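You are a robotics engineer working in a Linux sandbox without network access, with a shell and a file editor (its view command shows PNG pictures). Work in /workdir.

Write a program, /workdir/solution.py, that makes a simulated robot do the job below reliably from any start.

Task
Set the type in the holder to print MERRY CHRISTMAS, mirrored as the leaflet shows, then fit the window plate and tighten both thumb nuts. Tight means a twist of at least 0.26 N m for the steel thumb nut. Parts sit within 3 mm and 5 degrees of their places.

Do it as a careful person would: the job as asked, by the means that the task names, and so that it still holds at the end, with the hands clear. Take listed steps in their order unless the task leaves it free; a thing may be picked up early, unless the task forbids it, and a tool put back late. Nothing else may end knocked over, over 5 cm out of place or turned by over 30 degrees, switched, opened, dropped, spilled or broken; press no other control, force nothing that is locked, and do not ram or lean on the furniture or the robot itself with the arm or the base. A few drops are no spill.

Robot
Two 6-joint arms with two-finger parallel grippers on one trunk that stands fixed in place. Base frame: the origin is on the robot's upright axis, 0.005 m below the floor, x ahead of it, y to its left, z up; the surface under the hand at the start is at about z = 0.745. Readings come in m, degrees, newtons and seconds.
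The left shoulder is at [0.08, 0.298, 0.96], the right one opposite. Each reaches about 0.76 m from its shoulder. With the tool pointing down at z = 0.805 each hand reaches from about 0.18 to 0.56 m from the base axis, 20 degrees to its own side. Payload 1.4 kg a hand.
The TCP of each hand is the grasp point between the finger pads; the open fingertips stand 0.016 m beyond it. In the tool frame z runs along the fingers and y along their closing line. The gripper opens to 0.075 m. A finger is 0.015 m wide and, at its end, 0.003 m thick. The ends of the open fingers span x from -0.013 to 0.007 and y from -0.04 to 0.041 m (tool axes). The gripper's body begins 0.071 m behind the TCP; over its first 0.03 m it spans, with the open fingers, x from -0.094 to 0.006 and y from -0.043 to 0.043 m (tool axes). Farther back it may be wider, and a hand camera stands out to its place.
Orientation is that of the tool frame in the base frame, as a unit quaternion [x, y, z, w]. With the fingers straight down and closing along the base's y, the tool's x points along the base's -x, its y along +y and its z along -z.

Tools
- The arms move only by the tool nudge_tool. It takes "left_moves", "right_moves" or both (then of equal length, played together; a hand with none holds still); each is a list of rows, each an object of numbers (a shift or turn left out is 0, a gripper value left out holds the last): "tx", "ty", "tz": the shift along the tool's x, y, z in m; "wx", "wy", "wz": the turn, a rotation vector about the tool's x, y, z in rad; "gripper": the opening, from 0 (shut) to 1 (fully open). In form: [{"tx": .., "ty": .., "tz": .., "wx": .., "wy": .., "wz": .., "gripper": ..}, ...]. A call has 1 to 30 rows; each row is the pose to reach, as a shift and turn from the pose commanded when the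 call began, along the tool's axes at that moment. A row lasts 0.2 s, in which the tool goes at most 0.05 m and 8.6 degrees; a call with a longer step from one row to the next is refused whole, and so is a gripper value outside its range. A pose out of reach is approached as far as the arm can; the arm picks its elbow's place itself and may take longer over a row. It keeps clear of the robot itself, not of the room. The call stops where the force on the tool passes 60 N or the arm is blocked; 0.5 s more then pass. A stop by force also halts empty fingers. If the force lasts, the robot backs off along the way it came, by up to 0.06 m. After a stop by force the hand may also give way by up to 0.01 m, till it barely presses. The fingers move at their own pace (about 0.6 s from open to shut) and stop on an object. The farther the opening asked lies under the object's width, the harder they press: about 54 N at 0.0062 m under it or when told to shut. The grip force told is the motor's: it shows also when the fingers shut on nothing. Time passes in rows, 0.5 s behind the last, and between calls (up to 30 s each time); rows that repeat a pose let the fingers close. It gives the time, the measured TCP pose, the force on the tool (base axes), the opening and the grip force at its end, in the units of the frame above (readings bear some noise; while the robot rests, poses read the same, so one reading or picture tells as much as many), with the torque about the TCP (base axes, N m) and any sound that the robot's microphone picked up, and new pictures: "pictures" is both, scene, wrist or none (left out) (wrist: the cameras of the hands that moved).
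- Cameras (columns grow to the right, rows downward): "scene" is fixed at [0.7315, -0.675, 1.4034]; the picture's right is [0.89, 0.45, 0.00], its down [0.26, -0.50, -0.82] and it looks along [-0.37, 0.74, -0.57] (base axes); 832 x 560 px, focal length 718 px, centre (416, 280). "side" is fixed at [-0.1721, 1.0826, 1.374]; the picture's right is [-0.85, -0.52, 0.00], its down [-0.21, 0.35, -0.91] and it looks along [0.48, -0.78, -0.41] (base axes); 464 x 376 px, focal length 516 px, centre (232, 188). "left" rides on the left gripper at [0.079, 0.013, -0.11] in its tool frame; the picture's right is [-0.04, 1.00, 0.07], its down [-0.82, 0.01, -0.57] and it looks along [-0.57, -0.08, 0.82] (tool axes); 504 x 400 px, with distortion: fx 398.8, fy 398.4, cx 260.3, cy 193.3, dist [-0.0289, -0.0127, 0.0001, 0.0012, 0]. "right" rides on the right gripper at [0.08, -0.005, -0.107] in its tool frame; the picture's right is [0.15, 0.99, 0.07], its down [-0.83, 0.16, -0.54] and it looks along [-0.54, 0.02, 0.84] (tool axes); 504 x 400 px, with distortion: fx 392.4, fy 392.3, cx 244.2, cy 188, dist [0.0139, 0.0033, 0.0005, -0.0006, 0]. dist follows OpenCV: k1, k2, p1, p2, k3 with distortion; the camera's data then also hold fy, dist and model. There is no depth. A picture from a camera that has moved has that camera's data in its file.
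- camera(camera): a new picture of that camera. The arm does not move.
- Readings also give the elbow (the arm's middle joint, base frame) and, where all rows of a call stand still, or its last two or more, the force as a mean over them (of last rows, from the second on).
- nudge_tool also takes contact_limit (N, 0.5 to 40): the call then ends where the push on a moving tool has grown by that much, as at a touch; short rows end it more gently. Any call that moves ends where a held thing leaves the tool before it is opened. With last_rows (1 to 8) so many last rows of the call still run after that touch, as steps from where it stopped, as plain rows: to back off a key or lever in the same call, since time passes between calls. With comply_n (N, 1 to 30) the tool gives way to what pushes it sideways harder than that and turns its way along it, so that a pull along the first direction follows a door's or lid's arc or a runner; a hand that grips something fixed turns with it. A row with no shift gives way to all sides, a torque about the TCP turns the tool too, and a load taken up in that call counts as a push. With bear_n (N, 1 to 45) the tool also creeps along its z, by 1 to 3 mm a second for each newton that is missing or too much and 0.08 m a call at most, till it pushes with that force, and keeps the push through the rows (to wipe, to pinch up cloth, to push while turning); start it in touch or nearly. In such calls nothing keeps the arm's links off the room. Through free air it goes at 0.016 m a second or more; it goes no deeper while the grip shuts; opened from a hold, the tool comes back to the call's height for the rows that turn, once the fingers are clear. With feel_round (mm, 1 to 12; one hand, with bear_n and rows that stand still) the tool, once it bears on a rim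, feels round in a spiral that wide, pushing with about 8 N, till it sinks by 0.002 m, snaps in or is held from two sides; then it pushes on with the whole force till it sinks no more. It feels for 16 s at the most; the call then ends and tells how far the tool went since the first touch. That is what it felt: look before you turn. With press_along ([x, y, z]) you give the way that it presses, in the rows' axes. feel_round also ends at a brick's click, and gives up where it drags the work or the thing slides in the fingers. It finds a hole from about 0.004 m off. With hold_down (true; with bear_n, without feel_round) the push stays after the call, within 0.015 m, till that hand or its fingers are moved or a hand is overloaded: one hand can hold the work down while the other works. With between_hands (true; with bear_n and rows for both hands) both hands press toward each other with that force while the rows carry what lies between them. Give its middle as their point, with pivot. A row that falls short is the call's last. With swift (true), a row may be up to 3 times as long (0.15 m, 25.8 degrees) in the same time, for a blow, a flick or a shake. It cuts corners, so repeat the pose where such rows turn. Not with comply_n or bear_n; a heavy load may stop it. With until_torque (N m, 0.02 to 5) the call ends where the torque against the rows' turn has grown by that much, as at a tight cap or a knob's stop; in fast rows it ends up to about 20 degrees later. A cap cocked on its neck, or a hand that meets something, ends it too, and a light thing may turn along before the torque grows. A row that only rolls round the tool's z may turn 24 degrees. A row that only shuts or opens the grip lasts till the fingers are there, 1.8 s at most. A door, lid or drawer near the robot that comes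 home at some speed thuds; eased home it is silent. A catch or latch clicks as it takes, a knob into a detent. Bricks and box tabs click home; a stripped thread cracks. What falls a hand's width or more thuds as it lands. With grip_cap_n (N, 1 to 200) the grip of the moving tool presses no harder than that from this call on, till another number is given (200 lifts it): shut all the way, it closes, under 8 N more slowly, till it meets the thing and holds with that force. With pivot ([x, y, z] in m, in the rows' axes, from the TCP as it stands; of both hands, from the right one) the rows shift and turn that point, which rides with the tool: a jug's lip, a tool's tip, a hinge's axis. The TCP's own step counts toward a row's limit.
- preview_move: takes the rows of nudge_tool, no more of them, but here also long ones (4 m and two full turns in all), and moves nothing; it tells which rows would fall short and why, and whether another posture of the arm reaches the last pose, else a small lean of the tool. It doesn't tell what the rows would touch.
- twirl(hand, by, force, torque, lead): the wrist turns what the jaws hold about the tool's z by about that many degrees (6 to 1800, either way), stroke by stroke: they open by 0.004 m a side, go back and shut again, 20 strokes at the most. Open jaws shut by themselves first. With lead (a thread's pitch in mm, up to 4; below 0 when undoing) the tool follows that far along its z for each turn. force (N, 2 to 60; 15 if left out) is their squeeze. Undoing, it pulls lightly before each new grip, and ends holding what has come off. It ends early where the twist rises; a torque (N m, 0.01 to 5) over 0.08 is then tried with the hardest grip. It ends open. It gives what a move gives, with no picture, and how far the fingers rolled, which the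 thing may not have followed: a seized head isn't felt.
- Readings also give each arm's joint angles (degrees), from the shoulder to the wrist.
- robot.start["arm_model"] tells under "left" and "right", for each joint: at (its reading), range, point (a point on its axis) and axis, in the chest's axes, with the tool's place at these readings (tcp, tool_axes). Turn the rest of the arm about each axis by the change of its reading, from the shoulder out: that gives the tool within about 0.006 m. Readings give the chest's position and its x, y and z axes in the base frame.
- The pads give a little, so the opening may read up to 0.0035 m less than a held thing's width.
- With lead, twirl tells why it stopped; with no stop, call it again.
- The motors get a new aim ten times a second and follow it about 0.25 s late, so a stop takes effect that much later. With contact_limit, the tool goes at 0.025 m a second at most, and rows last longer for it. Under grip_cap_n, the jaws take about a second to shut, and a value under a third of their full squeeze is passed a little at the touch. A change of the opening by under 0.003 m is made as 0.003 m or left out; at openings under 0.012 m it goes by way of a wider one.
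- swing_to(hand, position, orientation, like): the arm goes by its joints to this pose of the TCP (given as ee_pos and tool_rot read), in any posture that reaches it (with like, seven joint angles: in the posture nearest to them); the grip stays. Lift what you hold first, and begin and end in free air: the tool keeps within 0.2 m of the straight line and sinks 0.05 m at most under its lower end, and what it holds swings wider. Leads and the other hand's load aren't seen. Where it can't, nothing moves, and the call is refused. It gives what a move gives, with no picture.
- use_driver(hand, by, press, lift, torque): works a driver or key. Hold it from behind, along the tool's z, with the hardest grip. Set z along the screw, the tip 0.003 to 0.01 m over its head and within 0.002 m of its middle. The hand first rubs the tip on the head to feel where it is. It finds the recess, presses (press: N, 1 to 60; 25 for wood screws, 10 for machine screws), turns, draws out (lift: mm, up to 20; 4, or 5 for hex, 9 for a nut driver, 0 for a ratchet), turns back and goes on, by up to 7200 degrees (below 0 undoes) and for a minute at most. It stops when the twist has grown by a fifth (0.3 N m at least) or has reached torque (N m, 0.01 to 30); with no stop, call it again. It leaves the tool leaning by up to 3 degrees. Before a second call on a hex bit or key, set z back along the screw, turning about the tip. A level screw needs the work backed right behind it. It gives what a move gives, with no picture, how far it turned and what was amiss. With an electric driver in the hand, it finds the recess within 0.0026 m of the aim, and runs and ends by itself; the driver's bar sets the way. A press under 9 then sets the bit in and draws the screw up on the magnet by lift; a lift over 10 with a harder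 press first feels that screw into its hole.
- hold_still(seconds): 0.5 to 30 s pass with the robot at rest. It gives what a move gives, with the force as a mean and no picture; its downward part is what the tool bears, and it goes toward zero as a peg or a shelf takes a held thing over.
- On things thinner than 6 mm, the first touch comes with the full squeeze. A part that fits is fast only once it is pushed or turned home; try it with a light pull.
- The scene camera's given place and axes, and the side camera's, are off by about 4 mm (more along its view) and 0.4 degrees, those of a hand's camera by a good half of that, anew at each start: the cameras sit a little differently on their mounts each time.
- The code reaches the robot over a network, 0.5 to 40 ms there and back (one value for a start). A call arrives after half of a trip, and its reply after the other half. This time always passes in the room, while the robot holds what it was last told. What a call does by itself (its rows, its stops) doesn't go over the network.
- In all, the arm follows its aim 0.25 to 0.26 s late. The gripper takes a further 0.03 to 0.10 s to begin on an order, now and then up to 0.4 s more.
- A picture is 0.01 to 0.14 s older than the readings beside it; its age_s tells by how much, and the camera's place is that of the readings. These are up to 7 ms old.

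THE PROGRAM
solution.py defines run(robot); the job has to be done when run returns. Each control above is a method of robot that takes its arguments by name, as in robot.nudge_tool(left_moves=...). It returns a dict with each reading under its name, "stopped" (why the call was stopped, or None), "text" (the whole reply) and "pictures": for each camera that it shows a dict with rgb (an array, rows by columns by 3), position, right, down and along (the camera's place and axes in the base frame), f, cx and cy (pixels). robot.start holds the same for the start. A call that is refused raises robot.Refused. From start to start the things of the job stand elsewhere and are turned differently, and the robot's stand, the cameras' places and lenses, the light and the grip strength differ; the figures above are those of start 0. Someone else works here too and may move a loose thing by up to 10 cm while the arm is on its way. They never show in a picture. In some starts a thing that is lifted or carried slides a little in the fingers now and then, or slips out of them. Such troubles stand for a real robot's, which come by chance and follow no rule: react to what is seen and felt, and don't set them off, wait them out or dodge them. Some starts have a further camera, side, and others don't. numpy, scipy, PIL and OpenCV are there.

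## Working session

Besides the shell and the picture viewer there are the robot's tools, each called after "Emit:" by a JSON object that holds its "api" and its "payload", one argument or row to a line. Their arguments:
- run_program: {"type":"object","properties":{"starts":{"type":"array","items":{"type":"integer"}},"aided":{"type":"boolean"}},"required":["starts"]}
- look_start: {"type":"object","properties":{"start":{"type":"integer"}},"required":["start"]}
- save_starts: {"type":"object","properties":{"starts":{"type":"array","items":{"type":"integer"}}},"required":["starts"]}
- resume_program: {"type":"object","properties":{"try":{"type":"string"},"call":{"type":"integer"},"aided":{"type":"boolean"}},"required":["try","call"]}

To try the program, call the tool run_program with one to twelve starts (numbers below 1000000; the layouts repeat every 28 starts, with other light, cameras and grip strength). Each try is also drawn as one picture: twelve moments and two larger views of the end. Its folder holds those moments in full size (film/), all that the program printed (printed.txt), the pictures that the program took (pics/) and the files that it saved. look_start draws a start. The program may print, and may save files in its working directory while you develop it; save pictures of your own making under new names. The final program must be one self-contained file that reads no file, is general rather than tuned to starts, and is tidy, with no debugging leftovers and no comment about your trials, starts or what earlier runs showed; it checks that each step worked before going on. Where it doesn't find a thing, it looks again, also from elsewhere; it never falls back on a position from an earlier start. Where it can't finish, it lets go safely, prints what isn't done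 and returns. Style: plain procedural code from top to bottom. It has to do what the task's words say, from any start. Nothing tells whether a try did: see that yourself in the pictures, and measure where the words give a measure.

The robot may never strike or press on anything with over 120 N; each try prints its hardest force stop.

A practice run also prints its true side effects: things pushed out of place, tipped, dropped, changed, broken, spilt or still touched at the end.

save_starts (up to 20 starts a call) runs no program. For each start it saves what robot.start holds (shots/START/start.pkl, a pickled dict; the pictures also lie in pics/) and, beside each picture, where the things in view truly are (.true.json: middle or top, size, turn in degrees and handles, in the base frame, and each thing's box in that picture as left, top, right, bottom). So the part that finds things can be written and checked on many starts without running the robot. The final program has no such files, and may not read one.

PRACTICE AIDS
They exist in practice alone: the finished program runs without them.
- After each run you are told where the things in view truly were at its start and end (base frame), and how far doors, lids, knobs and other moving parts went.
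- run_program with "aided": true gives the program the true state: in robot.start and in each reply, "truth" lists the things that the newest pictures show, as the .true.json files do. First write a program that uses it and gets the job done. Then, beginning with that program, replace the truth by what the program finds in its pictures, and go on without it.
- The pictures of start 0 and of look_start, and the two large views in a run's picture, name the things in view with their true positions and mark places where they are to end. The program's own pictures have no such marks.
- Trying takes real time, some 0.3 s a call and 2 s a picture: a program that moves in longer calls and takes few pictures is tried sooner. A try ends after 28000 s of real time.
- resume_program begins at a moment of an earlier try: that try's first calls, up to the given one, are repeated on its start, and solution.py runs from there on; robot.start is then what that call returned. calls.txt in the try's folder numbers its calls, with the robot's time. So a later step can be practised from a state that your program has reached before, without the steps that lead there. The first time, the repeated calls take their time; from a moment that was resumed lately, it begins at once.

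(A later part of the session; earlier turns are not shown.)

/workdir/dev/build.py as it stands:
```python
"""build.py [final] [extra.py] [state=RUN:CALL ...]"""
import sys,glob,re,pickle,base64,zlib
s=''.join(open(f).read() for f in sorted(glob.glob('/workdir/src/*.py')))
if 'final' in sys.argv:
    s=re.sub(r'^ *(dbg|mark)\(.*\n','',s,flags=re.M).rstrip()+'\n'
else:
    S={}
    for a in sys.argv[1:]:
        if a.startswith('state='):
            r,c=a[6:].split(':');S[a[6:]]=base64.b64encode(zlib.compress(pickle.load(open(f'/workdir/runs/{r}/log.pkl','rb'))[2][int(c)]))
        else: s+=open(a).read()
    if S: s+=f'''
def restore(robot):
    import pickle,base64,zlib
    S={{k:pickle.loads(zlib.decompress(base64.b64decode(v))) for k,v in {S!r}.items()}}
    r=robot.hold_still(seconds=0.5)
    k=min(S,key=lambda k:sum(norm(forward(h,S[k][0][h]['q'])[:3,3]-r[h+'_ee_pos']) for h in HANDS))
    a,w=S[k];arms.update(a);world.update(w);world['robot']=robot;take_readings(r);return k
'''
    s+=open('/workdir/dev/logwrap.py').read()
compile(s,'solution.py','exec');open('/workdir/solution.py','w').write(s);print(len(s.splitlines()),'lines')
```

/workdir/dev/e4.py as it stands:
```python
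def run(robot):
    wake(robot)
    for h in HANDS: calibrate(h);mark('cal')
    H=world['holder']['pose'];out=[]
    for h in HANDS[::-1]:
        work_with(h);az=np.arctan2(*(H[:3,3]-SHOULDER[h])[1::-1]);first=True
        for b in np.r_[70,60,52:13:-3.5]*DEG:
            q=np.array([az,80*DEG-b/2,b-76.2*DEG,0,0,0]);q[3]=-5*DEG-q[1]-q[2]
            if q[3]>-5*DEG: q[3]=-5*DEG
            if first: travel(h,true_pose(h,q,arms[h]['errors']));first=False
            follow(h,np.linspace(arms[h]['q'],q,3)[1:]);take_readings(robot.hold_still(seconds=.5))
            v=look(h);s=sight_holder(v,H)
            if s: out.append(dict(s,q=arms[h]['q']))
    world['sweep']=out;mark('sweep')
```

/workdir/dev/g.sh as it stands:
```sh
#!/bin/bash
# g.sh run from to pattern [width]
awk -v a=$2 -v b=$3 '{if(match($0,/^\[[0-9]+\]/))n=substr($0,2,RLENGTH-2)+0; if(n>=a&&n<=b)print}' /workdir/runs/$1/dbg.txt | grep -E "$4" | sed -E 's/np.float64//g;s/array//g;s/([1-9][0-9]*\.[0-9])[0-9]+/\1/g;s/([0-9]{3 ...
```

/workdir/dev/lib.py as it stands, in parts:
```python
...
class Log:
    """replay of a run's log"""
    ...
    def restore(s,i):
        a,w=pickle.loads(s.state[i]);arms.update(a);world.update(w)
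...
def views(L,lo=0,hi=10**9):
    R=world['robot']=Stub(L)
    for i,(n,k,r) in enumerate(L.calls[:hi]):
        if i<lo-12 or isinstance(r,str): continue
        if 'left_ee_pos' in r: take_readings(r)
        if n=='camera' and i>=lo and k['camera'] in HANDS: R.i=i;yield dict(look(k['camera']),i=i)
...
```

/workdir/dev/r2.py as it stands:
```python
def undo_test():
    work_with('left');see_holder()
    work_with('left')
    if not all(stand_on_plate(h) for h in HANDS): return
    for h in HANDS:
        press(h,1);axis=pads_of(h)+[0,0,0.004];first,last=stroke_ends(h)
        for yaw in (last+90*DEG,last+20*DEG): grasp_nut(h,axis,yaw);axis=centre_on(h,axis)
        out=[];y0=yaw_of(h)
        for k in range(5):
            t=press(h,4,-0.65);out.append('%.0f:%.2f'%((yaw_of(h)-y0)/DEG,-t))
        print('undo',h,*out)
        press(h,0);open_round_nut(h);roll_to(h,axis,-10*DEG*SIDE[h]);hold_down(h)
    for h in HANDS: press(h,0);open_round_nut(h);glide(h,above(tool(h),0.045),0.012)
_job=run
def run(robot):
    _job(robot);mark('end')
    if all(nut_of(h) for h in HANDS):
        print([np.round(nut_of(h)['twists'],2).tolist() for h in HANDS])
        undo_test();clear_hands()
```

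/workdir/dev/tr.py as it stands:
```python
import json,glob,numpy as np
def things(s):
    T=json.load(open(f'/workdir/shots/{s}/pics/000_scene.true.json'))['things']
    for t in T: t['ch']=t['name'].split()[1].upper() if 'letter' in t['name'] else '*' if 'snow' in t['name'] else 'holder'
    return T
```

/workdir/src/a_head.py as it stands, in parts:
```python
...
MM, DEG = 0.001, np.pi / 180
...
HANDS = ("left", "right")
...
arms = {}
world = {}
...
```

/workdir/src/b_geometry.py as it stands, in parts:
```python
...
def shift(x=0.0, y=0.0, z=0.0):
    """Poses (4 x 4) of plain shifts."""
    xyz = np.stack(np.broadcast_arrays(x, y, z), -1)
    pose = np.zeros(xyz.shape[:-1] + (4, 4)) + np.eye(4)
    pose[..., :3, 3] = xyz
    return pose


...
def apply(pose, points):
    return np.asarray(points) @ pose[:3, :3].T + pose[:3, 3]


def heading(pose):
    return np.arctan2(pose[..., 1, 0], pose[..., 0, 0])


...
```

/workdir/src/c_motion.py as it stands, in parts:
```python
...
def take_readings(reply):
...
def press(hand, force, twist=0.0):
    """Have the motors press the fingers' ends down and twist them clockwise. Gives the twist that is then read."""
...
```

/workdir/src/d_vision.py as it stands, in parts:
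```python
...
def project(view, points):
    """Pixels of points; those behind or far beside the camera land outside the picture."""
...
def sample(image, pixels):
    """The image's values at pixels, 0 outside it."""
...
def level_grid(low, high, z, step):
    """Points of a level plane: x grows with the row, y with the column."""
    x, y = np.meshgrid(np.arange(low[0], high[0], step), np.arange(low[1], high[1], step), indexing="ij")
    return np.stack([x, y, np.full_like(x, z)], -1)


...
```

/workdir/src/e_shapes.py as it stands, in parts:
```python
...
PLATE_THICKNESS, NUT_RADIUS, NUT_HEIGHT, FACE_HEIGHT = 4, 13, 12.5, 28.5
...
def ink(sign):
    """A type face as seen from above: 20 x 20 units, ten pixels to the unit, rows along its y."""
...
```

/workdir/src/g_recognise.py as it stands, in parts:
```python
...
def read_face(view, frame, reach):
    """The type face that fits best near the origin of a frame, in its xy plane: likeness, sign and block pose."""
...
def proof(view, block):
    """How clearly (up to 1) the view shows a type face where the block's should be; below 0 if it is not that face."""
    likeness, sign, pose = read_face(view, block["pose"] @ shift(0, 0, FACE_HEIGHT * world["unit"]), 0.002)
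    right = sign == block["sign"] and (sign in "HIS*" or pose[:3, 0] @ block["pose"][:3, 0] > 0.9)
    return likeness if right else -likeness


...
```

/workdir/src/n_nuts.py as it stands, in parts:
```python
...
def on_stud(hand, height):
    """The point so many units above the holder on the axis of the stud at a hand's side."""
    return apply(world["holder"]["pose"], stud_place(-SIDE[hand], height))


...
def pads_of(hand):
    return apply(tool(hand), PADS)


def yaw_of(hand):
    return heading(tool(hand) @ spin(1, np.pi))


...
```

View /workdir/runs/034_start23/film.png

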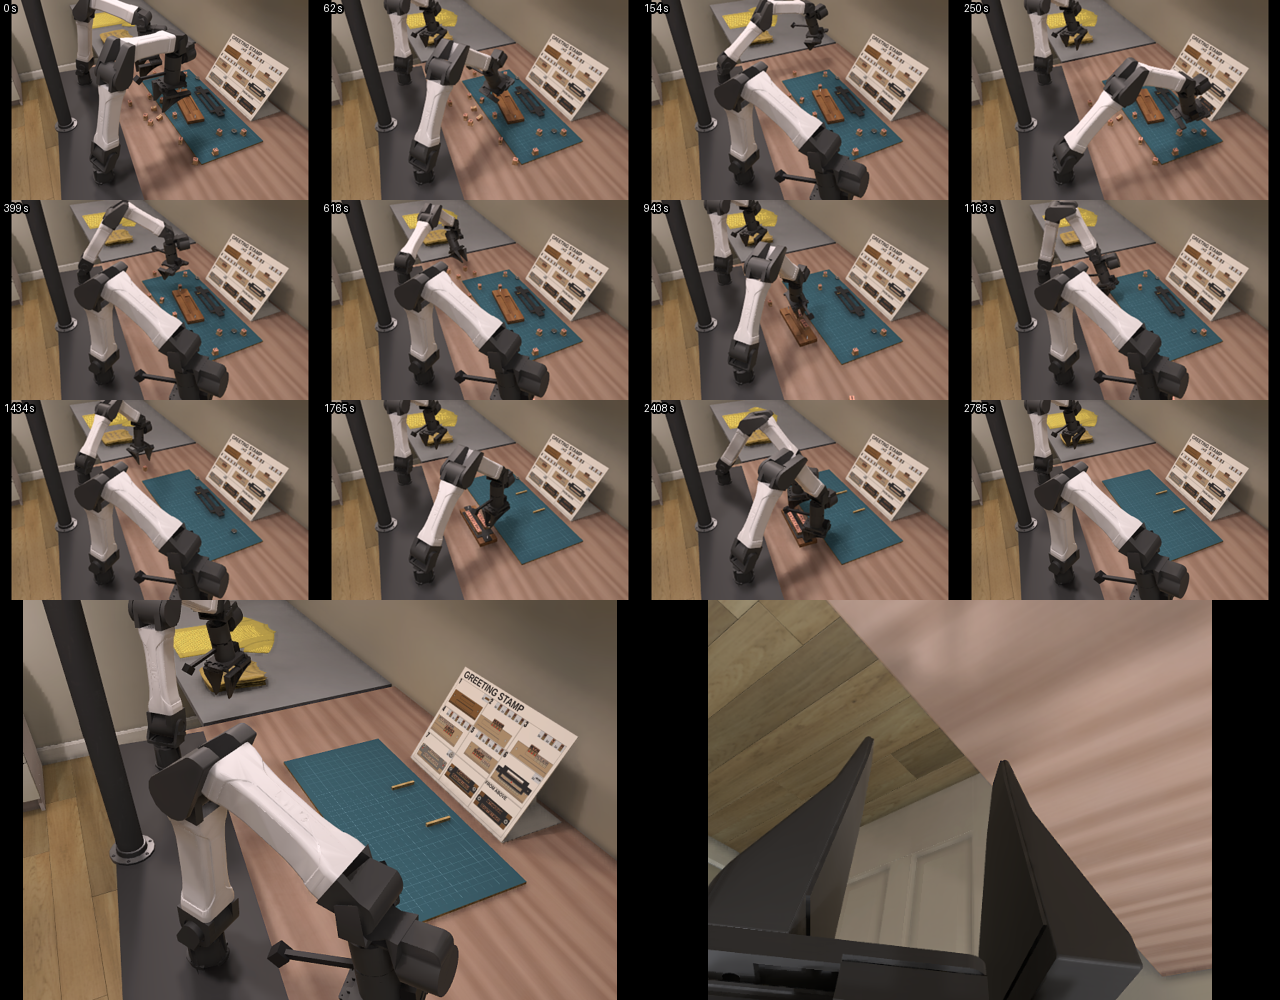

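```bash
cd /workdir && bash dev/g.sh 034_start23 0 99999 "twist|standing (l|r)|MARK (nut|scr|tigh|end)|part|NUT" 150 | tail -64
```

```text
[1219] part -0.64 24.4 [0.08 -0.62 -1.8] [351 -109 763] [336 108 764]
[1224] part -0.72 24.4 [0.21 0.86 -0.98] [351 -110 763] [336 108 764]
[1225] part -0.76 24.4 [0.03 0.35 -1.3] [351 -110 763] [337 108 764]
[1226] part -0.65 24.4 [0.66 -0.89 -1.6] [351 -109 763] [337 108 764]
[1227] part -0.84 24.4 [1.0 -0.67 -1.9] [351 -110 763] [337 107 764]
[1231] part -0.81 24.4 [0.42 1.6 -1.1] [351 -110 763] [337 107 764]
[1232] part -0.62 24.4 [1.0 1.2 -1.2] [351 -110 763] [337 107 764]
[1233] part -0.46 24.4 [1.5 -0.57 -1.8] [351 -110 763] [337 108 764]
[1234] part -0.77 24.4 [1.2 -1.5 -1.8] [351 -110 763] [337 108 764]
[1238] part -0.78 24.4 [-0.38 1.3 -0.79] [351 -110 763] [338 107 764]
[1239] part -0.77 24.4 [1.0 0.75 -1.2] [350 -110 763] [338 107 764]
[1240] part -0.83 24.4 [1.1 -0.58 -1.5] [350 -110 763] [338 107 764]
[1241] part -1.1 24.4 [0.84 -0.62 -1.8] [350 -111 763] [338 107 764]
[1245] part -0.89 24.4 [-0.56 1. -0.26] [351 -111 763] [338 107 764]
[1246] part -0.60 24.4 [0.75 0.21 -0.6] [350 -110 763] [339 107 764]
[1247] part -0.94 24.4 [0.79 -0.51 -1.2] [350 -111 763] [339 107 764]
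[1248] part -1.1 24.4 [0.8 -0.21 -1.4] [350 -111 763] [339 107 764]
[1252] part -0.91 24.4 [-0.63 0.35 -0.57] [351 -111 763] [339 107 764]
[1253] part -0.69 24.4 [0.11 -0.16 -0.88] [350 -111 763] [339 107 764]
[1254] part -0.97 24.4 [0.22 -0.93 -1.2] [350 -111 763] [339 107 764]
[1255] part -1.4 24.4 [0.59 -0.31 -1.4] [350 -112 763] [340 107 764]
[1259] part -0.97 24.4 [-0.64 -0.16 -0.54] [351 -111 763] [340 107 764]
[1260] part -0.77 24.4 [-0.4 -0.24 -0.63] [350 -111 763] [340 107 764]
[1261] part -1.0 24.4 [-0.22 -0.23 -1.1] [350 -111 763] [340 107 764]
[1262] part -1.3 24.4 [0.01 -0.47 -1.1] [350 -111 763] [340 107 764]
[1266] part -0.91 24.4 [0.23 0.34 -0.65] [350 -111 763] [340 107 764]
[1267] part -0.71 24.4 [0.06 0.13 -0.78] [350 -111 763] [340 107 764]
[1268] part -0.86 24.4 [0.06 -0.13 -1.2] [350 -111 763] [340 107 764]
[1269] part -1.2 24.4 [0.63 -0.85 -1.3] [350 -111 763] [340 107 764]
[1273] part -0.82 24.4 [-0.31 0.04 -0.33] [350 -111 763] [341 106 764]
[1274] part -0.67 24.4 [-0.19 -0.31 -0.26] [350 -111 763] [341 106 764]
[1275] part -0.87 24.4 [-0.24 -0.57 -1.] [350 -111 763] [341 106 764]
[1276] part -1.2 24.4 [0.27 -0.56 -1.1] [350 -112 763] [341 106 764]
[1280] part -0.86 24.4 [-0.28 -0.04 0.17] [351 -112 763] [342 106 764]
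[1281] part -0.75 24.4 [-0.18 -0.66 0.15] [350 -112 763] [342 106 764]
[1282] part -0.94 24.4 [0. -0.46 -0.42] [351 -112 763] [342 106 764]
[1283] part -1.5 24.4 [-0.01 -0.18 -0.75] [351 -113 763] [342 106 764]
[1287] part -0.87 24.4 [-0.32 -0.18 0.08] [351 -113 763] [342 106 764]
[1288] part -0.80 24.4 [-0.86 -0.3 -0.02] [350 -113 763] [342 106 764]
[1289] part -1.1 24.4 [-0.76 -0.28 -0.61] [350 -112 763] [342 106 764]
[1290] part -1.4 24.4 [-0.21 0.07 -0.78] [350 -113 763] [342 106 764]
[1294] part -0.72 24.4 [-0.46 -0.74 0.22] [351 -112 763] [343 106 764]
[1295] part -0.75 24.4 [-0.91 -0.52 -0.11] [350 -112 763] [343 106 764]
[1296] part -0.89 24.4 [-0.6 -0.79 -0.7] [350 -112 763] [343 106 764]
[1297] part -1.3 24.4 [-0.07 -0.04 -0.91] [350 -113 763] [343 106 764]
[1302] part -0.91 24.4 [-0.24 0.83 -0.58] [350 -113 763] [344 106 764]
[1303] part -0.74 24.4 [0.68 0.63 -0.89] [350 -113 763] [344 106 764]
[1304] part -0.92 24.4 [0.99 -0.68 -1.4] [350 -113 763] [344 106 764]
[1305] part -1.3 24.4 [1.5 -1.3 -1.6] [350 -113 763] [344 106 764]
[1309] part -0.91 24.4 [-0.11 0.46 0.46] [351 -113 763] [344 105 764]
[1310] part -0.75 24.4 [-0.15 0.19 0.17] [350 -113 763] [344 105 764]
[1311] part -0.48 24.4 [0.3 -0.48 -0.2] [350 -113 763] [344 106 764]
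[1312] part 0.51 24.4 [0.56 -0.78 -0.56] [350 -113 763] [344 105 764]
[1320] twist [0.5 0.55] 101 24.6 [349 -115 761] [345 105 764]
[1321] twist [0.55 0.56] 97.4 24.6 [349 -116 761] [345 105 764]
[1322] twist [0.56 0.61] 93.8 24.6 [349 -116 761] [345 105 764]
[1323] twist [0.61 0.66] 90.2 24.6 [348 -116 762] [345 105 764]
[1339] twist [0.7 0.77] 32.9 24.6 [344 104 769] [346 -118 756]
[1355] twist [0.66 0.65] 103 24.4 [348 -116 761] [348 104 764]
[1361] MARK screwed
[1367] MARK tightening the thumb nuts
[1373] MARK end
[1382] standing left [2.7 0.07 1.8]
[1388] standing right [-2.4 0.34 -6.7]
```

```bash
cd /workdir && bash dev/g.sh 034_start15 576 604 "TAKE|confirm|held|SEATED|type|gripped" 150; cat dev/lib.py dev/pics.py; cat src/e_shapes.py | sed -n 1,75p
```

```text
[578] type * 0.7 0.1 -0; M 1.0 0.3 1; R -0.9 -0.1 0; Y -0.2 0.0 1; * -0.2 0.0 -0; S 0.6 -0.0 1;
[578] TAKE block C [510 -204 761] right 2.1 to [407 -69.2 761] lean 15.1
[581] confirm block 0.68 [-0.24 -1.6 -0.68 -0.33 0.58 -0.68]
[586] gripped 16.8 17.7
[589] held 0.51 [-0.36 0.19 0.84 -0.48 -0.03 -0.2]
[589] confirm holder 0.55 [-0.68 -0.65 0.18 0.37 -0.04 0.3]
[593] confirm holder 0.49 [-1.6 2.8 -0.03 0.11 -0.15 0.23]
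[600] confirm holder 0.5 [-0.3 -0.68 -0.14 0.18 -0. 0.01]
[600] SEATED (1, 0) [-0.34 -0.37 -0.8 -0.21 -0.29 0.23]
[604] type * 0.6 0.0 -1; M 0.6 0.2 -0; R -1.2 -0.2 0; Y -0.5 -0.1 1; * -0.5 -0.0 -1; C 0.4 0.1 -0; S 0.1 -0.2 -0;
[604] TAKE block H [318 -143 753] right 0.49 to [403 -52.6 760] lean 20.2
import os;os.environ['OMP_NUM_THREADS']=os.environ['OPENBLAS_NUM_THREADS']='1'
import glob,sys,pickle,time
for _f in sorted(glob.glob('/workdir/src/*.py')): exec(compile(open(_f).read(),_f,'exec'))
from plot import panel,grid
from tr import things
np.set_printoptions(precision=2,suppress=True,linewidth=170)
def oldviews(s):
    import gridfit
    M,log=gridfit.load(f'/workdir/runs/007_start{s}/log.pkl');P=pickle.load(open(f'/workdir/dev/P{s}.pkl','rb'));V=[]
    for i,(t,R) in P.items():
        v=view_of(log[i]['pictures'][log[i]['h']],pose_of(t,R));v['hand']=log[i]['h'];v['log']=log[i];V.append(v)
    return V
def draw(view,items,zoom=2,centre=None,half=None,gain=1.3):
    im=view['rgb'];o=np.zeros(2)
    if centre is not None:
        c=project(view,np.array(centre,float)).round();o=c-half;im=cv2.getRectSubPix(im.astype(np.uint8),(2*half+1,2*half+1),tuple(map(float,c)))
    im=cv2.convertScaleAbs(cv2.resize(im,None,fx=zoom,fy=zoom,interpolation=cv2.INTER_CUBIC).clip(0,255),alpha=gain)[...,::-1].copy()
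    for k,(sh,pose,*cov) in enumerate(items):
        e=in_sight(view,sh,pose,*cov)
        for p in (project(view,apply(pose,e[:,:3]))-o+.5)*zoom-.5: cv2.circle(im,tuple((p*16).round().astype(int).tolist()),14,[(0,255,0),(255,0,255),(0,255,255),(255,255,0)][k%4],-1,cv2.LINE_AA,4)
    return im
class Log:
    """replay of a run's log"""
    def __init__(s,run):
        if not os.path.isdir(f'/workdir/runs/{run}'): run=os.path.basename(sorted(glob.glob(f'/workdir/runs/*_start{run}'))[-1])
        s.run=run;s.start,s.calls,s.state=pickle.load(open(f'/workdir/runs/{run}/log.pkl','rb'))
    def pic(s,i):
        (h,p),=s.calls[i][2]['pictures'].items();return h,dict(p,rgb=s.dec(p['rgb']))
    def dec(s,b): return cv2.imdecode(np.fromfile(f'/workdir/runs/{s.run}/pics.bin',np.uint8,b[1],offset=b[0]) if isinstance(b,tuple) else b,1)
    def restore(s,i):
        a,w=pickle.loads(s.state[i]);arms.update(a);world.update(w)
def dbg(*a): print(*['%.3g'%x if isinstance(x,(float,np.floating)) else x for x in a])
def mark(*a): pass
class Stub:
    def __init__(s,L): s.L=L;s.start=dict(L.start,pictures={k:dict(p,rgb=L.dec(p['rgb'])) for k,p in L.start['pictures'].items()})
    def swing_to(s,**k): return s.start
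    hold_still=nudge_tool=swing_to
    def camera(s,camera): return {'pictures':dict([s.L.pic(s.i)])}
def views(L,lo=0,hi=10**9):
    R=world['robot']=Stub(L)
    for i,(n,k,r) in enumerate(L.calls[:hi]):
        if i<lo-12 or isinstance(r,str): continue
        if 'left_ee_pos' in r: take_readings(r)
        if n=='camera' and i>=lo and k['camera'] in HANDS: R.i=i;yield dict(look(k['camera']),i=i)
def truth(s):
    """true things in the calibrated frame (start state)"""
    T=things(s);H=T[0];u=H['size'][0]/260;Z=world['holder']['pose']@inv(shift(*H['centre'][:2],H['foot_top_z'][0]+19.5*u)@spin(2,H['yaw']*DEG))
    for t in T: t['pose']=Z@shift(*t['centre'][:2],t['foot_top_z'][0])@spin(2,t['yaw']*DEG);t['mid']=apply(Z,t['centre'])
    return T[1:]
def at(run,pat,n=0):
    import re
    return int([l for l in open(f'/workdir/runs/{run}/dbg.txt') if re.search(pat,l)][n].split(']')[0][1:])
def survey_views(L):
    L.restore(min(L.state));return list(views(L,at(L.run,'calibrated right'),at(L.run,'busy')))
"""pics.py run out cols scale call..."""
from lib import *
L=Log(sys.argv[1]);cols,sc=int(sys.argv[3]),float(sys.argv[4]);ims=[]
ids=[]
for a in sys.argv[5:]:
    if '-' in a: lo,hi=map(int,a.split('-'));ids+=[i for i in range(lo,min(hi+1,len(L.calls))) if L.calls[i][0]=='camera']
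    else: ids.append(max(i for i in range(int(a)+1) if L.calls[i][0]=='camera'))
for i in ids:
    h,p=L.pic(i);im=cv2.resize(cv2.convertScaleAbs(p['rgb'][...,::-1],alpha=1.25),None,fx=sc,fy=sc,interpolation=cv2.INTER_AREA if sc<1 else cv2.INTER_CUBIC);cv2.putText(im,f'{i} {h}',(3,14),0,0.5,(0,255,255),1);ims.append(im)
H=max(i.shape[0] for i in ims);W=max(i.shape[1] for i in ims);M=np.zeros(((len(ims)+cols-1)//cols*H,cols*W,3),np.uint8)
for k,i in enumerate(ims): M[k//cols*H:k//cols*H+i.shape[0],k%cols*W:k%cols*W+i.shape[1]]=i
cv2.imwrite(sys.argv[2],M,[cv2.IMWRITE_JPEG_QUALITY,92])
# ---------------------------------------------------------------- the parts' shapes, in 260ths of the holder's length

UP = (0, 0, 1)
HOLDER_HEIGHT, POCKET_DEPTH, STUD_X, STUD_HEIGHT = 19.5, 6.5, 115, 16.3
POCKET_ENDS, POCKET_Y, BLOCK_WIDTH = (61.8, 79.3), (21, -21), 17
PLATE_THICKNESS, NUT_RADIUS, NUT_HEIGHT, FACE_HEIGHT = 4, 13, 12.5, 28.5

# The mirrored type faces: stroke width, half width and half height of the face, and strokes as x, y, x, y, ...
FACES = {
    "A": (2.1, 9, 6.1, [(-5.1, -7, 0, 7, 5.1, -7), (-3, -2, 3, -2)]),
    "C": (2.2, 9, 9, [(-4.6, 3.4, -2.3, 5.2, 1, 5.4, 3.4, 4.2, 4.6, 1.4, 4.6, -1.4, 3.4, -4.2, 1, -5.4, -2.3, -5.2,
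                       -4.6, -3.4)]),
    "E": (2.6, 5.4, 6.7, [(-6, 5.8, 6, 5.8), (-6, -5.8, 6, -5.8), (4, -6, 4, 6), (-3.7, 0, 4, 0)]),
    "H": (2.5, 9, 6.2, [(-4, -7, -4, 7), (4, -7, 4, 7), (-4, 0.2, 4, 0.2)]),
    "I": (2.9, 9, 7.1, [(0, -7, 0, 7)]),
    "M": (1.5, 9, 7, [(-3.7, -7, -3.7, 7), (3.7, -7, 3.7, 7), (-3.4, 7, 0, -6.3, 3.4, 7)]),
    "R": (2.3, 9, 6.2, [(4.1, -7, 4.1, 7), (4, 5.4, -1.8, 5.5, -4.3, 3.7, -4.3, 1.3, -2, -0.6, 4, -0.4),
                        (-1.3, -0.8, -5.2, -7)]),
    "S": (2.4, 9, 9, [(-4, 4.5, -1.3, 6, 2, 5.8, 4.1, 4, 3.6, 1.4, -4, -0.9, -4.7, -4, -2.1, -5.8, 2.3, -5.7, 4.5, -3.9)]),
    "T": (2.8, 5.8, 7, [(-6, 6.1, 6, 6.1), (0, -7, 0, 6)]),
    "Y": (2.5, 9, 6.8, [(-4.9, 7, 0, -1, 4.9, 7), (0, -1, 0, -7)]),
    "*": (1.2, 9, 9, [(0, 0, 0, 6.9), (-2, 6.05, 0, 4.15, 2, 6.05)]),
}


def holder_shape(unit):
    """Origin in the middle of the top face, y toward the short pocket."""
    edges = [edge_loop(rectangle(130, 42), 0, 4), edge_loop(rectangle(130, 42), -HOLDER_HEIGHT, 8)]
    for half_length, y in zip(POCKET_ENDS, POCKET_Y):
        edges += [edge_loop(rectangle(half_length, 13.2, y)[::-1], 0, 4, UP),
                  edge_loop(rectangle(half_length, 13.2, y), -POCKET_DEPTH, 6, UP)]
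    boxes = [box(130, 42, -HOLDER_HEIGHT, -POCKET_DEPTH), box(130, 7.8, -HOLDER_HEIGHT, 0)]
    for side in (1, -1):
        boxes += [box(130, 3.9, -HOLDER_HEIGHT, 0, 0, side * 38.1), box(25.35, 42, -HOLDER_HEIGHT, 0, side * 104.65),
                  box(34.1, 21, -HOLDER_HEIGHT, 0, side * 95.9, 21), box(3, 3, -1, STUD_HEIGHT, side * STUD_X)]
    return shape_of(edges, boxes, unit)


def plate_shape(unit):
    """Origin in the middle of the lower face, y toward the short window."""
    side = [(97.5, -40), (97.5, -17), (134, -17), (134, 17), (97.5, 17), (97.5, 40)]
    edges = [edge_loop(circle(3.5, 10, x), PLATE_THICKNESS, 3) for x in (STUD_X, -STUD_X)]
    for z, step in ((PLATE_THICKNESS, 4), (0, 8)):
        edges += [edge_loop(corners, z, step) for corners in
                  (side + [(-x, -y) for x, y in side], rectangle(81.5, 10.7, -21), rectangle(64, 10.7, 21))]
    parts = [(81.5, 10.3, 0, 0)]
    for s in (1, -1):
        parts += [(97.5, 4.15, 0, s * 35.85), (8, 40, s * 89.5, 0), (16.75, 20, s * 80.75, 20), (26.25, 17, s * 107.75, 0)]
    return shape_of(edges, [box(a, b, 0, PLATE_THICKNESS, x, y) for a, b, x, y in parts], unit)


def nut_shape(unit):
    """Origin in the middle of the lower face of its collar."""
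    edges = [edge_loop(circle(NUT_RADIUS, 40), NUT_HEIGHT, 9), edge_loop(circle(3, 14)[::-1], NUT_HEIGHT, 9, UP)]
    return shape_of(edges, [box(NUT_RADIUS * np.cos(a), NUT_RADIUS * np.sin(a), 0, NUT_HEIGHT)
                            for a in np.array([22, 45, 68]) * DEG], unit)


@functools.cache
def ink(sign):
    """A type face as seen from above: 20 x 20 units, ten pixels to the unit, rows along its y."""
    width, half_width, half_height, strokes = FACES[sign]
    image = np.zeros((201, 201), np.uint8)
    for stroke, angle in itertools.product(strokes, np.arange(6 if sign == "*" else 1) * 60 * DEG):
        corners = np.reshape(stroke, (-1, 2)) @ spin(2, angle)[:2, :2]
        cv2.polylines(image, [np.int32(corners * 10 + 100.5)], False, 1, round(width * 10 - 0.5))
    away = np.abs(np.arange(-100, 101)) / 10
    return image * (away <= half_width) * (away[:, None] <= half_height)


@functools.cache
def block_shape(unit, sign=None):
    """Origin in the middle of the foot's sole, y toward the letter's head."""
    edges = [edge_loop(rectangle(8.5, 12.5), z, 2.5) for z in (0, 5.7)] + [edge_loop(rectangle(8.25, 9.3), 27.8, 1.5)]
    for y in (1, -1):
```

```bash
cd /workdir/dev && cat > u1.py <<'E'
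from lib import *
L=Log('034_start15');ims=[]
for lo,hi in ((578,582),(602,605),(627,630),(652,655),(975,978)):
    k=min(i for i in L.state if i>=lo) if lo>600 else max(i for i in L.state if i<=lo)
    L.restore(k);b=[t for t in world['things'] if t['sign']=='C'][0]
    for v in views(L,lo,hi):
        pts=apply(b['pose'],level_grid((-13,-14),(13,14),FACE_HEIGHT,0.15)*world['unit'])
        im=sample(v['rgb'],project(v,pts)).transpose(1,0,2)[::-1,:,::-1];ims.append(cv2.convertScaleAbs(im,alpha=1.2))
        l,s,p=read_face(v,b['pose']@shift(0,0,FACE_HEIGHT*world['unit']),0.002);print(v['i'],round(l,2),s,round(heading(inv(b['pose'])@p)/DEG),proof(v,b))
ims.append(cv2.resize(cv2.cvtColor(255-255*np.pad(ink('C'),((40,40),(30,30)))[::-1].astype(np.uint8),8),ims[0].shape[1::-1]))
cv2.imwrite('/tmp/a.png',np.hstack(ims))
E
python u1.py; cd ..; bash dev/g.sh 034_start15 0 320 "standing.*C" 150
```

```text
580 0.72 C 12 0.7160296
603 0.96 C 0 0.9575199
628 0.9 C -6 0.8998469
653 0.94 C 0 0.9390165
976 0.92 C -6 0.9249259
[114] standing 1.5 ('C', (0.72))
[225] standing 1.6 ('C', (0.7))
```

View /tmp/a.png

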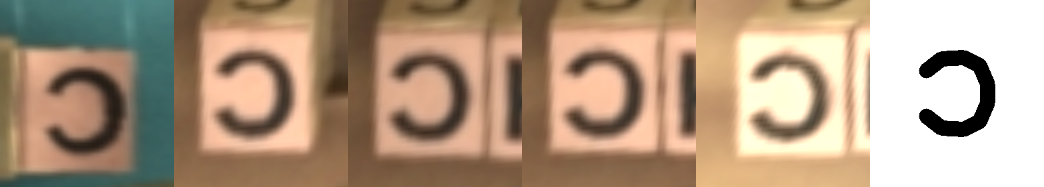

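```bash
cd /workdir/dev && cat > u2.py <<'E'
from lib import *
L=Log(sys.argv[1]);h=sys.argv[2];lo,hi=map(int,sys.argv[3].split('-'));L.restore(max(i for i in L.state if i<=lo))
for i in range(lo-10,min(hi,len(L.calls))):
    n,k,r=L.calls[i]
    if isinstance(r,str) or 'left_ee_pos' not in r: continue
    take_readings(r)
    if i>=lo and h+'_moves' in k: print(i+1,len(k[h+'_moves']),'pads',(pads_of(h)/MM).round(1),'yaw %.0f w %.1f'%(yaw_of(h)/DEG,arms[h]['width']/MM),'F',r[h+'_finger_force'],np.round(r[h+'_wrist_force']),'tq',r[h+'_ft_torque'][2])
print(on_stud(h,PLATE_THICKNESS)/MM,world['unit'])
E
python u2.py 034_start23 right 1312-1440
```

```text
1313 3 pads [ 351.3 -114.7  763.1] yaw -40 w 39.3 F 0.1 [ 0.  0. -0.] tq 0.03
1314 16 pads [ 351.4 -115.1  764.8] yaw 40 w 39.3 F 0.0 [-1. -1. -1.] tq 0.11
1315 3 pads [ 351.6 -114.9  764.8] yaw 40 w 24.4 F 54.0 [2. 0. 1.] tq 0.01
1316 3 pads [ 351.4 -115.1  764.8] yaw 40 w 39.3 F 0.2 [-1. -1. -2.] tq 0.08
1317 15 pads [ 351.4 -116.1  763.5] yaw 109 w 39.3 F 0.1 [-1. -2.  0.] tq 0.07
1318 3 pads [ 351.7 -115.8  763.6] yaw 109 w 24.4 F 53.6 [1. 0. 1.] tq 0.07
1319 4 pads [ 350.1 -115.7  762.3] yaw 105 w 24.4 F 53.3 [2. 1. 9.] tq 0.5
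1320 4 pads [ 349.6 -115.8  761.9] yaw 101 w 24.6 F 53.1 [ 0.  2. 11.] tq 0.55
1321 4 pads [ 349.5 -116.3  761.9] yaw 97 w 24.6 F 53.7 [ 0.  2. 11.] tq 0.56
1322 4 pads [ 349.3 -116.4  762. ] yaw 94 w 24.6 F 53.4 [ 3.  2. 10.] tq 0.61
1323 4 pads [ 348.9 -116.2  762. ] yaw 90 w 24.6 F 54.1 [1. 2. 9.] tq 0.66
1324 4 pads [ 350.  -116.2  763.4] yaw 90 w 24.6 F 53.6 [0. 0. 1.] tq -0.01
1325 3 pads [ 350.1 -116.3  763.4] yaw 90 w 39.6 F 0.1 [0. 0. 1.] tq -0.03
1326 17 pads [ 350.6 -113.9  764.1] yaw 9 w 39.6 F 0.0 [-0.  1. -0.] tq -0.08
1327 3 pads [ 350.6 -114.1  764.1] yaw 10 w 28.5 F 0.0 [-1. -0. -2.] tq -0.05
1328 5 pads [ 348.9 -115.3  761.6] yaw 10 w 28.5 F 0.1 [-2. -1.  2.] tq -0.01
1329 4 pads [ 346.7 -117.8  756.6] yaw 10 w 28.3 F 0.1 [ 2.  2. 25.] tq -0.03
1346 4 pads [ 348.4 -116.5  759.8] yaw 9 w 28.3 F 0.0 [2. 1. 9.] tq 0.02
1347 3 pads [ 348.5 -113.7  759.9] yaw 9 w 39.3 F 0.2 [3. 2. 8.] tq -0.01
1348 10 pads [ 348.1 -118.1  764.2] yaw 40 w 39.3 F 0.0 [-0. -2. -1.] tq 0.05
1349 3 pads [ 348.2 -116.3  764. ] yaw 39 w 39.3 F 0.0 [ 0.  0. -1.] tq -0.02
1350 3 pads [ 348.2 -116.3  764. ] yaw 39 w 24.4 F 54.2 [ 1.  0. -0.] tq -0.03
1351 3 pads [ 348.2 -116.3  764. ] yaw 39 w 39.3 F 0.0 [ 2.  1. -1.] tq -0.01
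1352 16 pads [ 348.4 -117.2  763.4] yaw 110 w 39.3 F 0.1 [ 0. -0. -1.] tq 0.1
1353 3 pads [ 349.8 -116.3  763.4] yaw 110 w 24.4 F 54.0 [0. 0. 0.] tq 0.07
1354 4 pads [ 348.3 -116.9  761.9] yaw 106 w 24.4 F 54.5 [-0.  0.  9.] tq 0.66
1355 4 pads [ 348.2 -117.   761.7] yaw 103 w 24.4 F 54.6 [0. 2. 9.] tq 0.65
1356 4 pads [ 349.3 -117.   763.1] yaw 103 w 24.4 F 54.3 [1. 2. 2.] tq 0.02
1357 3 pads [ 349.5 -116.9  763.1] yaw 103 w 39.3 F 0.1 [2. 1. 0.] tq 0.0
1358 18 pads [ 348.6 -115.5  764. ] yaw 9 w 39.3 F 0.1 [-2. -0. -2.] tq -0.05
1359 3 pads [ 348.8 -115.9  764. ] yaw 9 w 28.3 F 0.1 [-1. -0. -0.] tq -0.07
1360 5 pads [ 347.8 -116.6  761.7] yaw 9 w 28.3 F 0.0 [-2. -2.  3.] tq -0.01
1361 4 pads [ 346.4 -118.6  756.9] yaw 9 w 28.3 F 0.1 [ 0.  1. 25.] tq -0.03
1365 4 pads [ 347.6 -117.1  760.9] yaw 9 w 28.3 F 0.1 [2. 1. 3.] tq -0.03
1366 3 pads [ 347.  -118.6  761.4] yaw 10 w 39.3 F 0.0 [-1. -0.  2.] tq -0.02
1367 7 pads [ 344.5 -119.8  807. ] yaw 10 w 39.3 F 0.0 [-1. -1.  1.] tq 0.02
1370 3 pads [ 344.5 -119.8  807.1] yaw 10 w 45.3 F 0.1 [-0. -0. -1.] tq 0.0
1371 7 pads [ 343.  -120.6  852.3] yaw 10 w 45.3 F 0.0 [-0. -1. -1.] tq 0.02
1373 17 pads [ 243.3 -533.9  905. ] yaw -39 w 45.3 F 0.0 [-0.  1.  0.] tq 0.07
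1383 19 pads [ 345.7 -116.6  802.3] yaw 10 w 75.0 F 0.1 [-0.  1. -0.] tq -0.05
1385 7 pads [ 347.9 -116.2  770. ] yaw 10 w 39.1 F 0.1 [-1. -1. -0.] tq 0.0
1386 3 pads [ 347.6 -115.2  770. ] yaw 10 w 28.1 F 0.0 [-2. -1. -1.] tq 0.0
1387 6 pads [ 347.7 -114.8  761.9] yaw 10 w 28.1 F 0.2 [-1. -0.  0.] tq 0.02
1388 4 pads [ 346.4 -116.8  756.9] yaw 10 w 27.8 F 0.1 [ 0.  1. 25.] tq 0.02
1409 4 pads [ 347.9 -116.8  759.9] yaw 10 w 27.8 F 0.0 [ 0.  2. 10.] tq 0.01
1410 3 pads [ 347.5 -112.7  760.3] yaw 10 w 38.9 F 0.1 [1. 2. 8.] tq -0.02
1411 12 pads [ 347.8 -118.   764.5] yaw 50 w 38.9 F 0.2 [2. 0. 0.] tq 0.07
1412 3 pads [ 347.2 -116.3  764.3] yaw 49 w 38.9 F 0.1 [2. 0. 0.] tq -0.05
1413 3 pads [ 347.4 -116.   764.4] yaw 49 w 24.2 F 54.3 [2. 1. 0.] tq -0.04
1414 3 pads [ 347.1 -115.8  764.4] yaw 49 w 39.1 F 0.0 [-0. -0. -0.] tq -0.04
1415 15 pads [ 346.4 -115.   763.9] yaw -21 w 39.1 F 0.0 [-1.  0.  0.] tq -0.09
1416 3 pads [ 347.  -114.3  763.9] yaw -21 w 24.4 F 53.9 [ 1. -0. -1.] tq -0.1
1417 4 pads [ 346.4 -114.8  762.7] yaw -16 w 24.4 F 53.6 [0. 1. 9.] tq -0.28
1418 4 pads [ 346.3 -114.7  762.3] yaw -9 w 24.4 F 54.1 [ 2.  0. 11.] tq -0.21
1419 4 pads [ 345.8 -114.7  762. ] yaw -3 w 24.4 F 53.9 [ 3.  1. 12.] tq -0.24
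1420 4 pads [ 346.2 -114.9  762. ] yaw 4 w 24.4 F 54.4 [ 1.  1. 11.] tq -0.22
1421 4 pads [ 346.  -114.8  762. ] yaw 11 w 24.4 F 53.8 [ 0. -0. 12.] tq -0.22
1422 4 pads [ 346.6 -114.3  763.7] yaw 11 w 24.4 F 54.2 [-2.  0.  1.] tq 0.03
1423 3 pads [ 346.6 -114.2  763.7] yaw 11 w 39.3 F 0.1 [0. 0. 0.] tq 0.01
1424 5 pads [ 344.5 -116.5  764.4] yaw 10 w 39.3 F 0.0 [-2. -1. -0.] tq -0.04
1425 3 pads [ 344.5 -116.4  764.4] yaw 10 w 28.5 F 0.4 [-3. -2. -1.] tq 0.07
1426 5 pads [ 344.5 -116.4  761.5] yaw 10 w 28.3 F 0.8 [-0. -0.  3.] tq -0.02
1427 4 pads [ 342.7 -118.8  756.5] yaw 10 w 28.3 F 0.4 [ 2.  0. 27.] tq -0.03
1431 4 pads [ 344.4 -116.9  761. ] yaw 10 w 28.3 F 0.1 [3. 2. 4.] tq 0.02
1432 3 pads [ 344.  -117.9  761.2] yaw 10 w 39.3 F 0.2 [0. 0. 2.] tq 0.01
1433 7 pads [ 341.5 -119.3  806.5] yaw 10 w 39.3 F 0.2 [ 0. -0. -0.] tq 0.04
1436 3 pads [ 341.6 -119.5  806.7] yaw 10 w 45.3 F 0.1 [-2. -1. -0.] tq 0.03
1437 7 pads [ 339.8 -120.4  852.9] yaw 10 w 45.3 F 0.1 [3. 2. 0.] tq 0.0
1439 17 pads [ 243.  -533.7  905. ] yaw -40 w 45.3 F 0.1 [-1.  1. -0.] tq 0.06
[ 352.6  -112.22  764.34] 0.0009771202845312876
```

```bash
cd /workdir && cat runs/034_*/dbg.txt | grep -E "SAID|STOPPED|REFUSED" | sed -E 's/^\[[0-9]+\] //' | cut -c1-150 | sed -E 's/[0-9.]+/N/g' | sort | uniq -c | sort -rn | head -20; grep -E "SAID" runs/034_start23/dbg.txt | cut -c1-160 | tail -5; cd dev; python u2.py 034_start23 left 1329-1412
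```

```text
      1 STOPPED stopped in row N (right hand): the held thing left the tool; the commanded pose is now the measured one
      1 SAID nudge_tool {'stopped in row N (right hand)': 'the held thing left the tool; the commanded pose is now the measured one'}
1330 4 pads [344.9 104.3 765.6] yaw -12 w 28.5 F 0.0 [-0.  1.  8.] tq -0.04
1331 3 pads [344.9 100.9 766.2] yaw -12 w 39.3 F 0.0 [ 0. -1.  5.] tq -0.04
1332 8 pads [343.  107.4 769. ] yaw -32 w 39.6 F 0.0 [-1.  1. -1.] tq -0.06
1333 3 pads [345.3 104.9 769.9] yaw -32 w 39.6 F 0.0 [ 0. -0. -0.] tq -0.03
1334 3 pads [345.1 104.1 769.9] yaw -32 w 24.6 F 53.8 [ 0. -0. -0.] tq -0.06
1335 3 pads [345.  103.9 769.9] yaw -32 w 39.6 F 0.0 [ 2. -0. -1.] tq 0.03
1336 15 pads [345.2 103.  770.4] yaw 39 w 39.6 F 0.0 [-1. -1.  0.] tq 0.08
1337 3 pads [344.6 103.6 770.4] yaw 39 w 24.4 F 54.7 [-2.  0.  1.] tq 0.07
1338 4 pads [344.7 104.8 769.8] yaw 36 w 24.4 F 53.9 [-0. -1. 10.] tq 0.7
1339 4 pads [344.7 104.9 769.7] yaw 33 w 24.6 F 54.2 [ 1. -0. 12.] tq 0.77
1340 4 pads [344.9 104.  770.1] yaw 33 w 24.6 F 53.4 [ 3. -1.  1.] tq -0.01
1341 3 pads [344.9 104.  770.1] yaw 33 w 39.6 F 0.1 [ 1. -1. -0.] tq 0.0
1342 12 pads [346.2 104.9 770.6] yaw -11 w 39.6 F 0.1 [-0.  0. -1.] tq -0.06
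1343 3 pads [346.1 104.8 770.7] yaw -10 w 28.5 F 0.1 [-0.  2.  0.] tq -0.07
1344 6 pads [347.2 104.1 766. ] yaw -10 w 28.3 F 0.0 [-0.  1.  3.] tq 0.04
1345 4 pads [347.8 104.5 764.8] yaw -10 w 28.3 F 0.0 [-2.  0. 30.] tq 0.03
1362 4 pads [348.4 104.  765.5] yaw -11 w 28.3 F 0.1 [ 0. -1.  2.] tq 0.01
1363 3 pads [348.3 102.2 765.8] yaw -10 w 39.3 F 0.1 [ 1. -1.  1.] tq -0.04
1364 7 pads [347.6 102.  812.2] yaw -11 w 39.3 F 0.0 [ 2. -1. -0.] tq -0.04
1368 3 pads [348.2 101.7 812.3] yaw -11 w 45.3 F 0.0 [0. 1. 1.] tq -0.03
1369 7 pads [345.9 102.8 859.3] yaw -11 w 45.3 F 0.0 [0. 0. 0.] tq 0.0
1372 16 pads [243.5 536.  906.6] yaw 40 w 45.3 F 0.0 [-1.  2.  0.] tq -0.03
1374 18 pads [297.3  27.  875.2] yaw 2 w 75.0 F 0.0 [ 2. -2. -0.] tq 0.05
1376 10 pads [348.1 109.9 802.2] yaw -10 w 75.0 F 0.1 [-0.  1. -1.] tq 0.01
1378 8 pads [345.  107.6 769.3] yaw -10 w 39.1 F 0.0 [-1.  0. -2.] tq 0.01
1379 3 pads [344.3 106.3 769.4] yaw -9 w 39.1 F 0.0 [ 0. -0. -1.] tq 0.01
1380 3 pads [344.3 106.3 769.4] yaw -9 w 28.1 F 0.1 [ 0.  0. -0.] tq -0.02
1381 6 pads [345.7 105.5 766. ] yaw -9 w 28.1 F 0.5 [-0.  0.  3.] tq 0.01
1382 4 pads [347.  106.5 764.8] yaw -9 w 27.8 F 0.2 [-1. -0. 29.] tq -0.04
1389 4 pads [346.8 106.6 765.3] yaw -9 w 27.8 F 0.1 [ 2. -1.  7.] tq 0.0
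1390 3 pads [346.9 103.2 765.6] yaw -9 w 38.6 F 0.0 [ 2. -2.  7.] tq -0.03
1391 6 pads [345.9 108.5 770.1] yaw -22 w 38.9 F 0.0 [ 0. -1. -0.] tq -0.05
1392 3 pads [346.8 106.9 770. ] yaw -22 w 38.9 F 0.1 [-2.  0. -0.] tq 0.0
1393 3 pads [347.  106.  769.9] yaw -22 w 24.4 F 53.4 [-1. -1. -1.] tq -0.05
1394 3 pads [346.8 105.7 769.9] yaw -22 w 39.3 F 0.0 [ 0. -0. -2.] tq 0.04
1395 15 pads [348.9 106.6 770.6] yaw -93 w 39.3 F 0.1 [ 1. -1. -0.] tq -0.04
1396 3 pads [346.5 106.  770.1] yaw -92 w 39.3 F 0.0 [ 1.  0. -0.] tq 0.05
1397 3 pads [346.4 105.9 770.1] yaw -92 w 24.6 F 53.9 [ 2. -2. -1.] tq -0.01
1398 4 pads [344.6 105.  769.5] yaw -88 w 24.6 F 53.6 [ 2. -2. 12.] tq -0.55
1399 4 pads [344.4 104.9 769.5] yaw -83 w 24.6 F 54.1 [ 1. -2. 14.] tq -0.57
1400 4 pads [344.4 104.8 769.4] yaw -78 w 24.6 F 54.3 [ 1. -0. 12.] tq -0.51
1401 4 pads [344.3 104.7 769.5] yaw -73 w 24.6 F 53.7 [ 1. -2. 12.] tq -0.53
1402 4 pads [344.2 104.6 769.4] yaw -68 w 24.6 F 54.0 [-0. -0. 11.] tq -0.47
1403 4 pads [344.6 104.5 769.6] yaw -67 w 24.6 F 54.4 [-1.  1.  2.] tq -0.03
1404 3 pads [344.6 104.5 769.6] yaw -67 w 39.6 F 0.0 [-1.  0. -0.] tq 0.0
1405 14 pads [346.6 105.2 770.3] yaw -10 w 39.6 F 0.1 [-1.  1. -0.] tq 0.05
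1406 3 pads [346.7 105.4 770.3] yaw -9 w 28.5 F 0.9 [-2.  0. -0.] tq 0.02
1407 6 pads [348.3 104.5 765.9] yaw -9 w 28.5 F 0.1 [0. 0. 3.] tq 0.02
1408 4 pads [348.7 105.4 764.6] yaw -9 w 28.5 F 0.1 [-1. -0. 30.] tq 0.07
[333.66 111.72 763.61] 0.0009771202845312876
```

```bash
cd /workdir/dev && python pics.py 034_start23 /tmp/a.jpg 3 1.0 1373-1390
```

```text
(no output)
```

View /tmp/a.jpg

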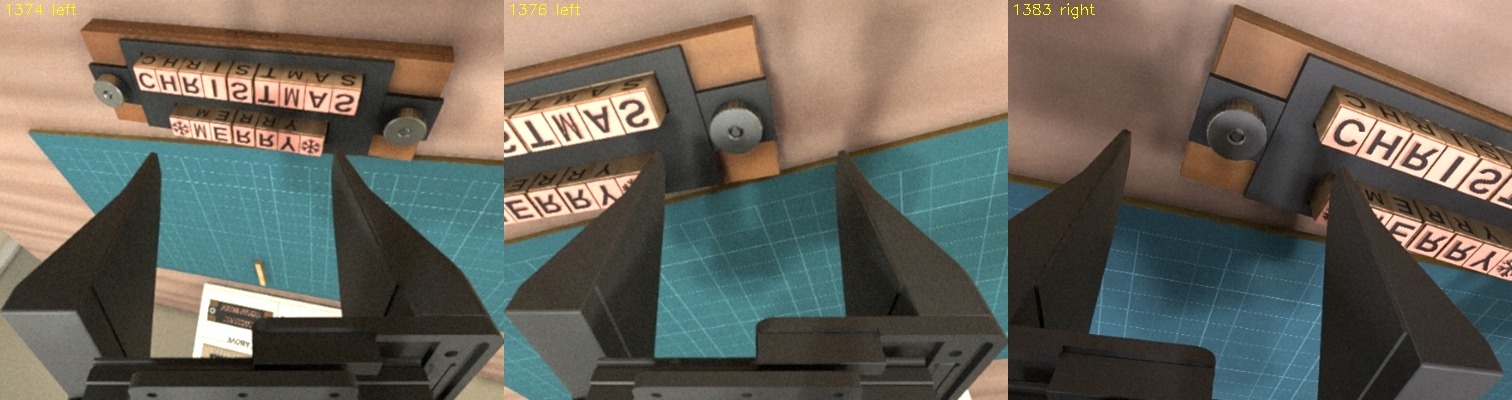

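```bash
cd /workdir && cat runs/*/dbg.txt | grep SAID | grep -oE "\{'[a-z _]+" | sort | uniq -c | sort -rn | head; python - <<'E'
s=open('dev/r2.py').read().split('_job=run')[0].replace("    for h in HANDS:\n        press(h,1)","    for h in HANDS[::-1]:\n        press(h,1)")
open('dev/r4.py','w').write(s+"def run(robot):\n    restore(robot);undo_test()\n")
E
python dev/build.py dev/r4.py state=034_start23:1373; sed -n 1372,1376p runs/034_start23/calls.txt | cut -c1-120
```

```text
    427 {'left hand out of reach
    252 {'stops so far
    136 {'right hand out of reach
     17 {'stopped in row 
      4 {'fingers rolled
      2 {'heard
2652 lines
1372 2671.2 s nudge_tool
1373 2675.1 s nudge_tool
1374 2679.3 s nudge_tool
1375 2679.3 s camera
1376 2682.1 s nudge_tool
```

Emit:
{"api": "resume_program", "payload": {
  "try": "034_start23",
  "call": 1373,
  "aided": true
}}

```text
start 23: the program ran to its end; ended at 2772 s after 60 calls; force stops 0; side effects: none; picture: runs/035_start23/film.png
truly, at the start (base frame, m): wooden type holder middle [0.524, 0.083, 0.764], turned -93.0 degrees; snowflake type block middle [0.582, -0.147, 0.759], turned -156.0 degrees; letter m type block middle [0.547, 0.238, 0.759], turned 171.0 degrees; letter e type block middle [0.416, 0.157, 0.759], turned 134.0 degrees; letter r type block middle [0.368, 0.22, 0.752], turned 180.0 degrees; letter r type block middle [0.313, 0.02, 0.752], turned -127.0 degrees; letter y type block middle [0.417, -0.257, 0.752], turned -121.0 degrees; snowflake type block middle [0.461, 0.427, 0.752], turned 177.0 degrees; letter c type block middle [0.512, -0.243, 0.759], turned 90.0 degrees; letter h type block middle [0.36, 0.117, 0.749], turned 72.0 degrees; letter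 r type block middle [0.303, 0.068, 0.752], turned 150.0 degrees; letter i type block middle [0.403, -0.133, 0.752], turned -29.0 degrees; letter s type block middle [0.257, 0.195, 0.752], turned 1.0 degrees; letter t type block middle [0.364, 0.041, 0.749], turned 110.0 degrees; letter m type block middle [0.436, 0.025, 0.759], turned 1.0 degrees; letter a type block middle [0.624, 0.35, 0.759], turned -114.0 degrees
truly, at the end (base frame, m): wooden type holder middle [0.346, 0.0, 0.756], turned -90.0 degrees; snowflake type block middle [0.367, 0.051, 0.765], turned -90.0 degrees; letter m type block middle [0.326, 0.035, 0.765], turned -91.0 degrees; letter e type block middle [0.367, -0.019, 0.765], turned -90.0 degrees; letter r type block middle [0.325, -0.035, 0.765], turned -90.0 degrees; letter r type block middle [0.367, 0.017, 0.765], turned -90.0 degrees; letter y type block middle [0.367, 0.034, 0.765], turned -90.0 degrees; snowflake type block middle [0.366, -0.052, 0.765], turned 90.0 degrees; letter c type block middle [0.325, -0.069, 0.765], turned -90.0 degrees; letter h type block middle [0.325, -0.052, 0.765], turned 90.0 degrees; letter r type block middle [0.367, -0.001, 0.765], turned -91.0 degrees; letter i type block middle [0.325, -0.018, 0.765], turned 90.0 degrees; letter s type block middle [0.326, 0.0, 0.765], turned -90.0 degrees; letter t type block middle [0.326, 0.018, 0.765], turned -90.0 degrees; letter m type block middle [0.367, -0.036, 0.765], turned -90.0 degrees; letter a type block middle [0.326, 0.052, 0.765], turned -91.0 degrees
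undo right 6:0.31 12:0.28 19:0.25 25:0.22 32:0.18
undo left 4:0.61 8:0.56 13:0.52 18:0.47 24:0.46
real 287 cpu 1 MB 138
```

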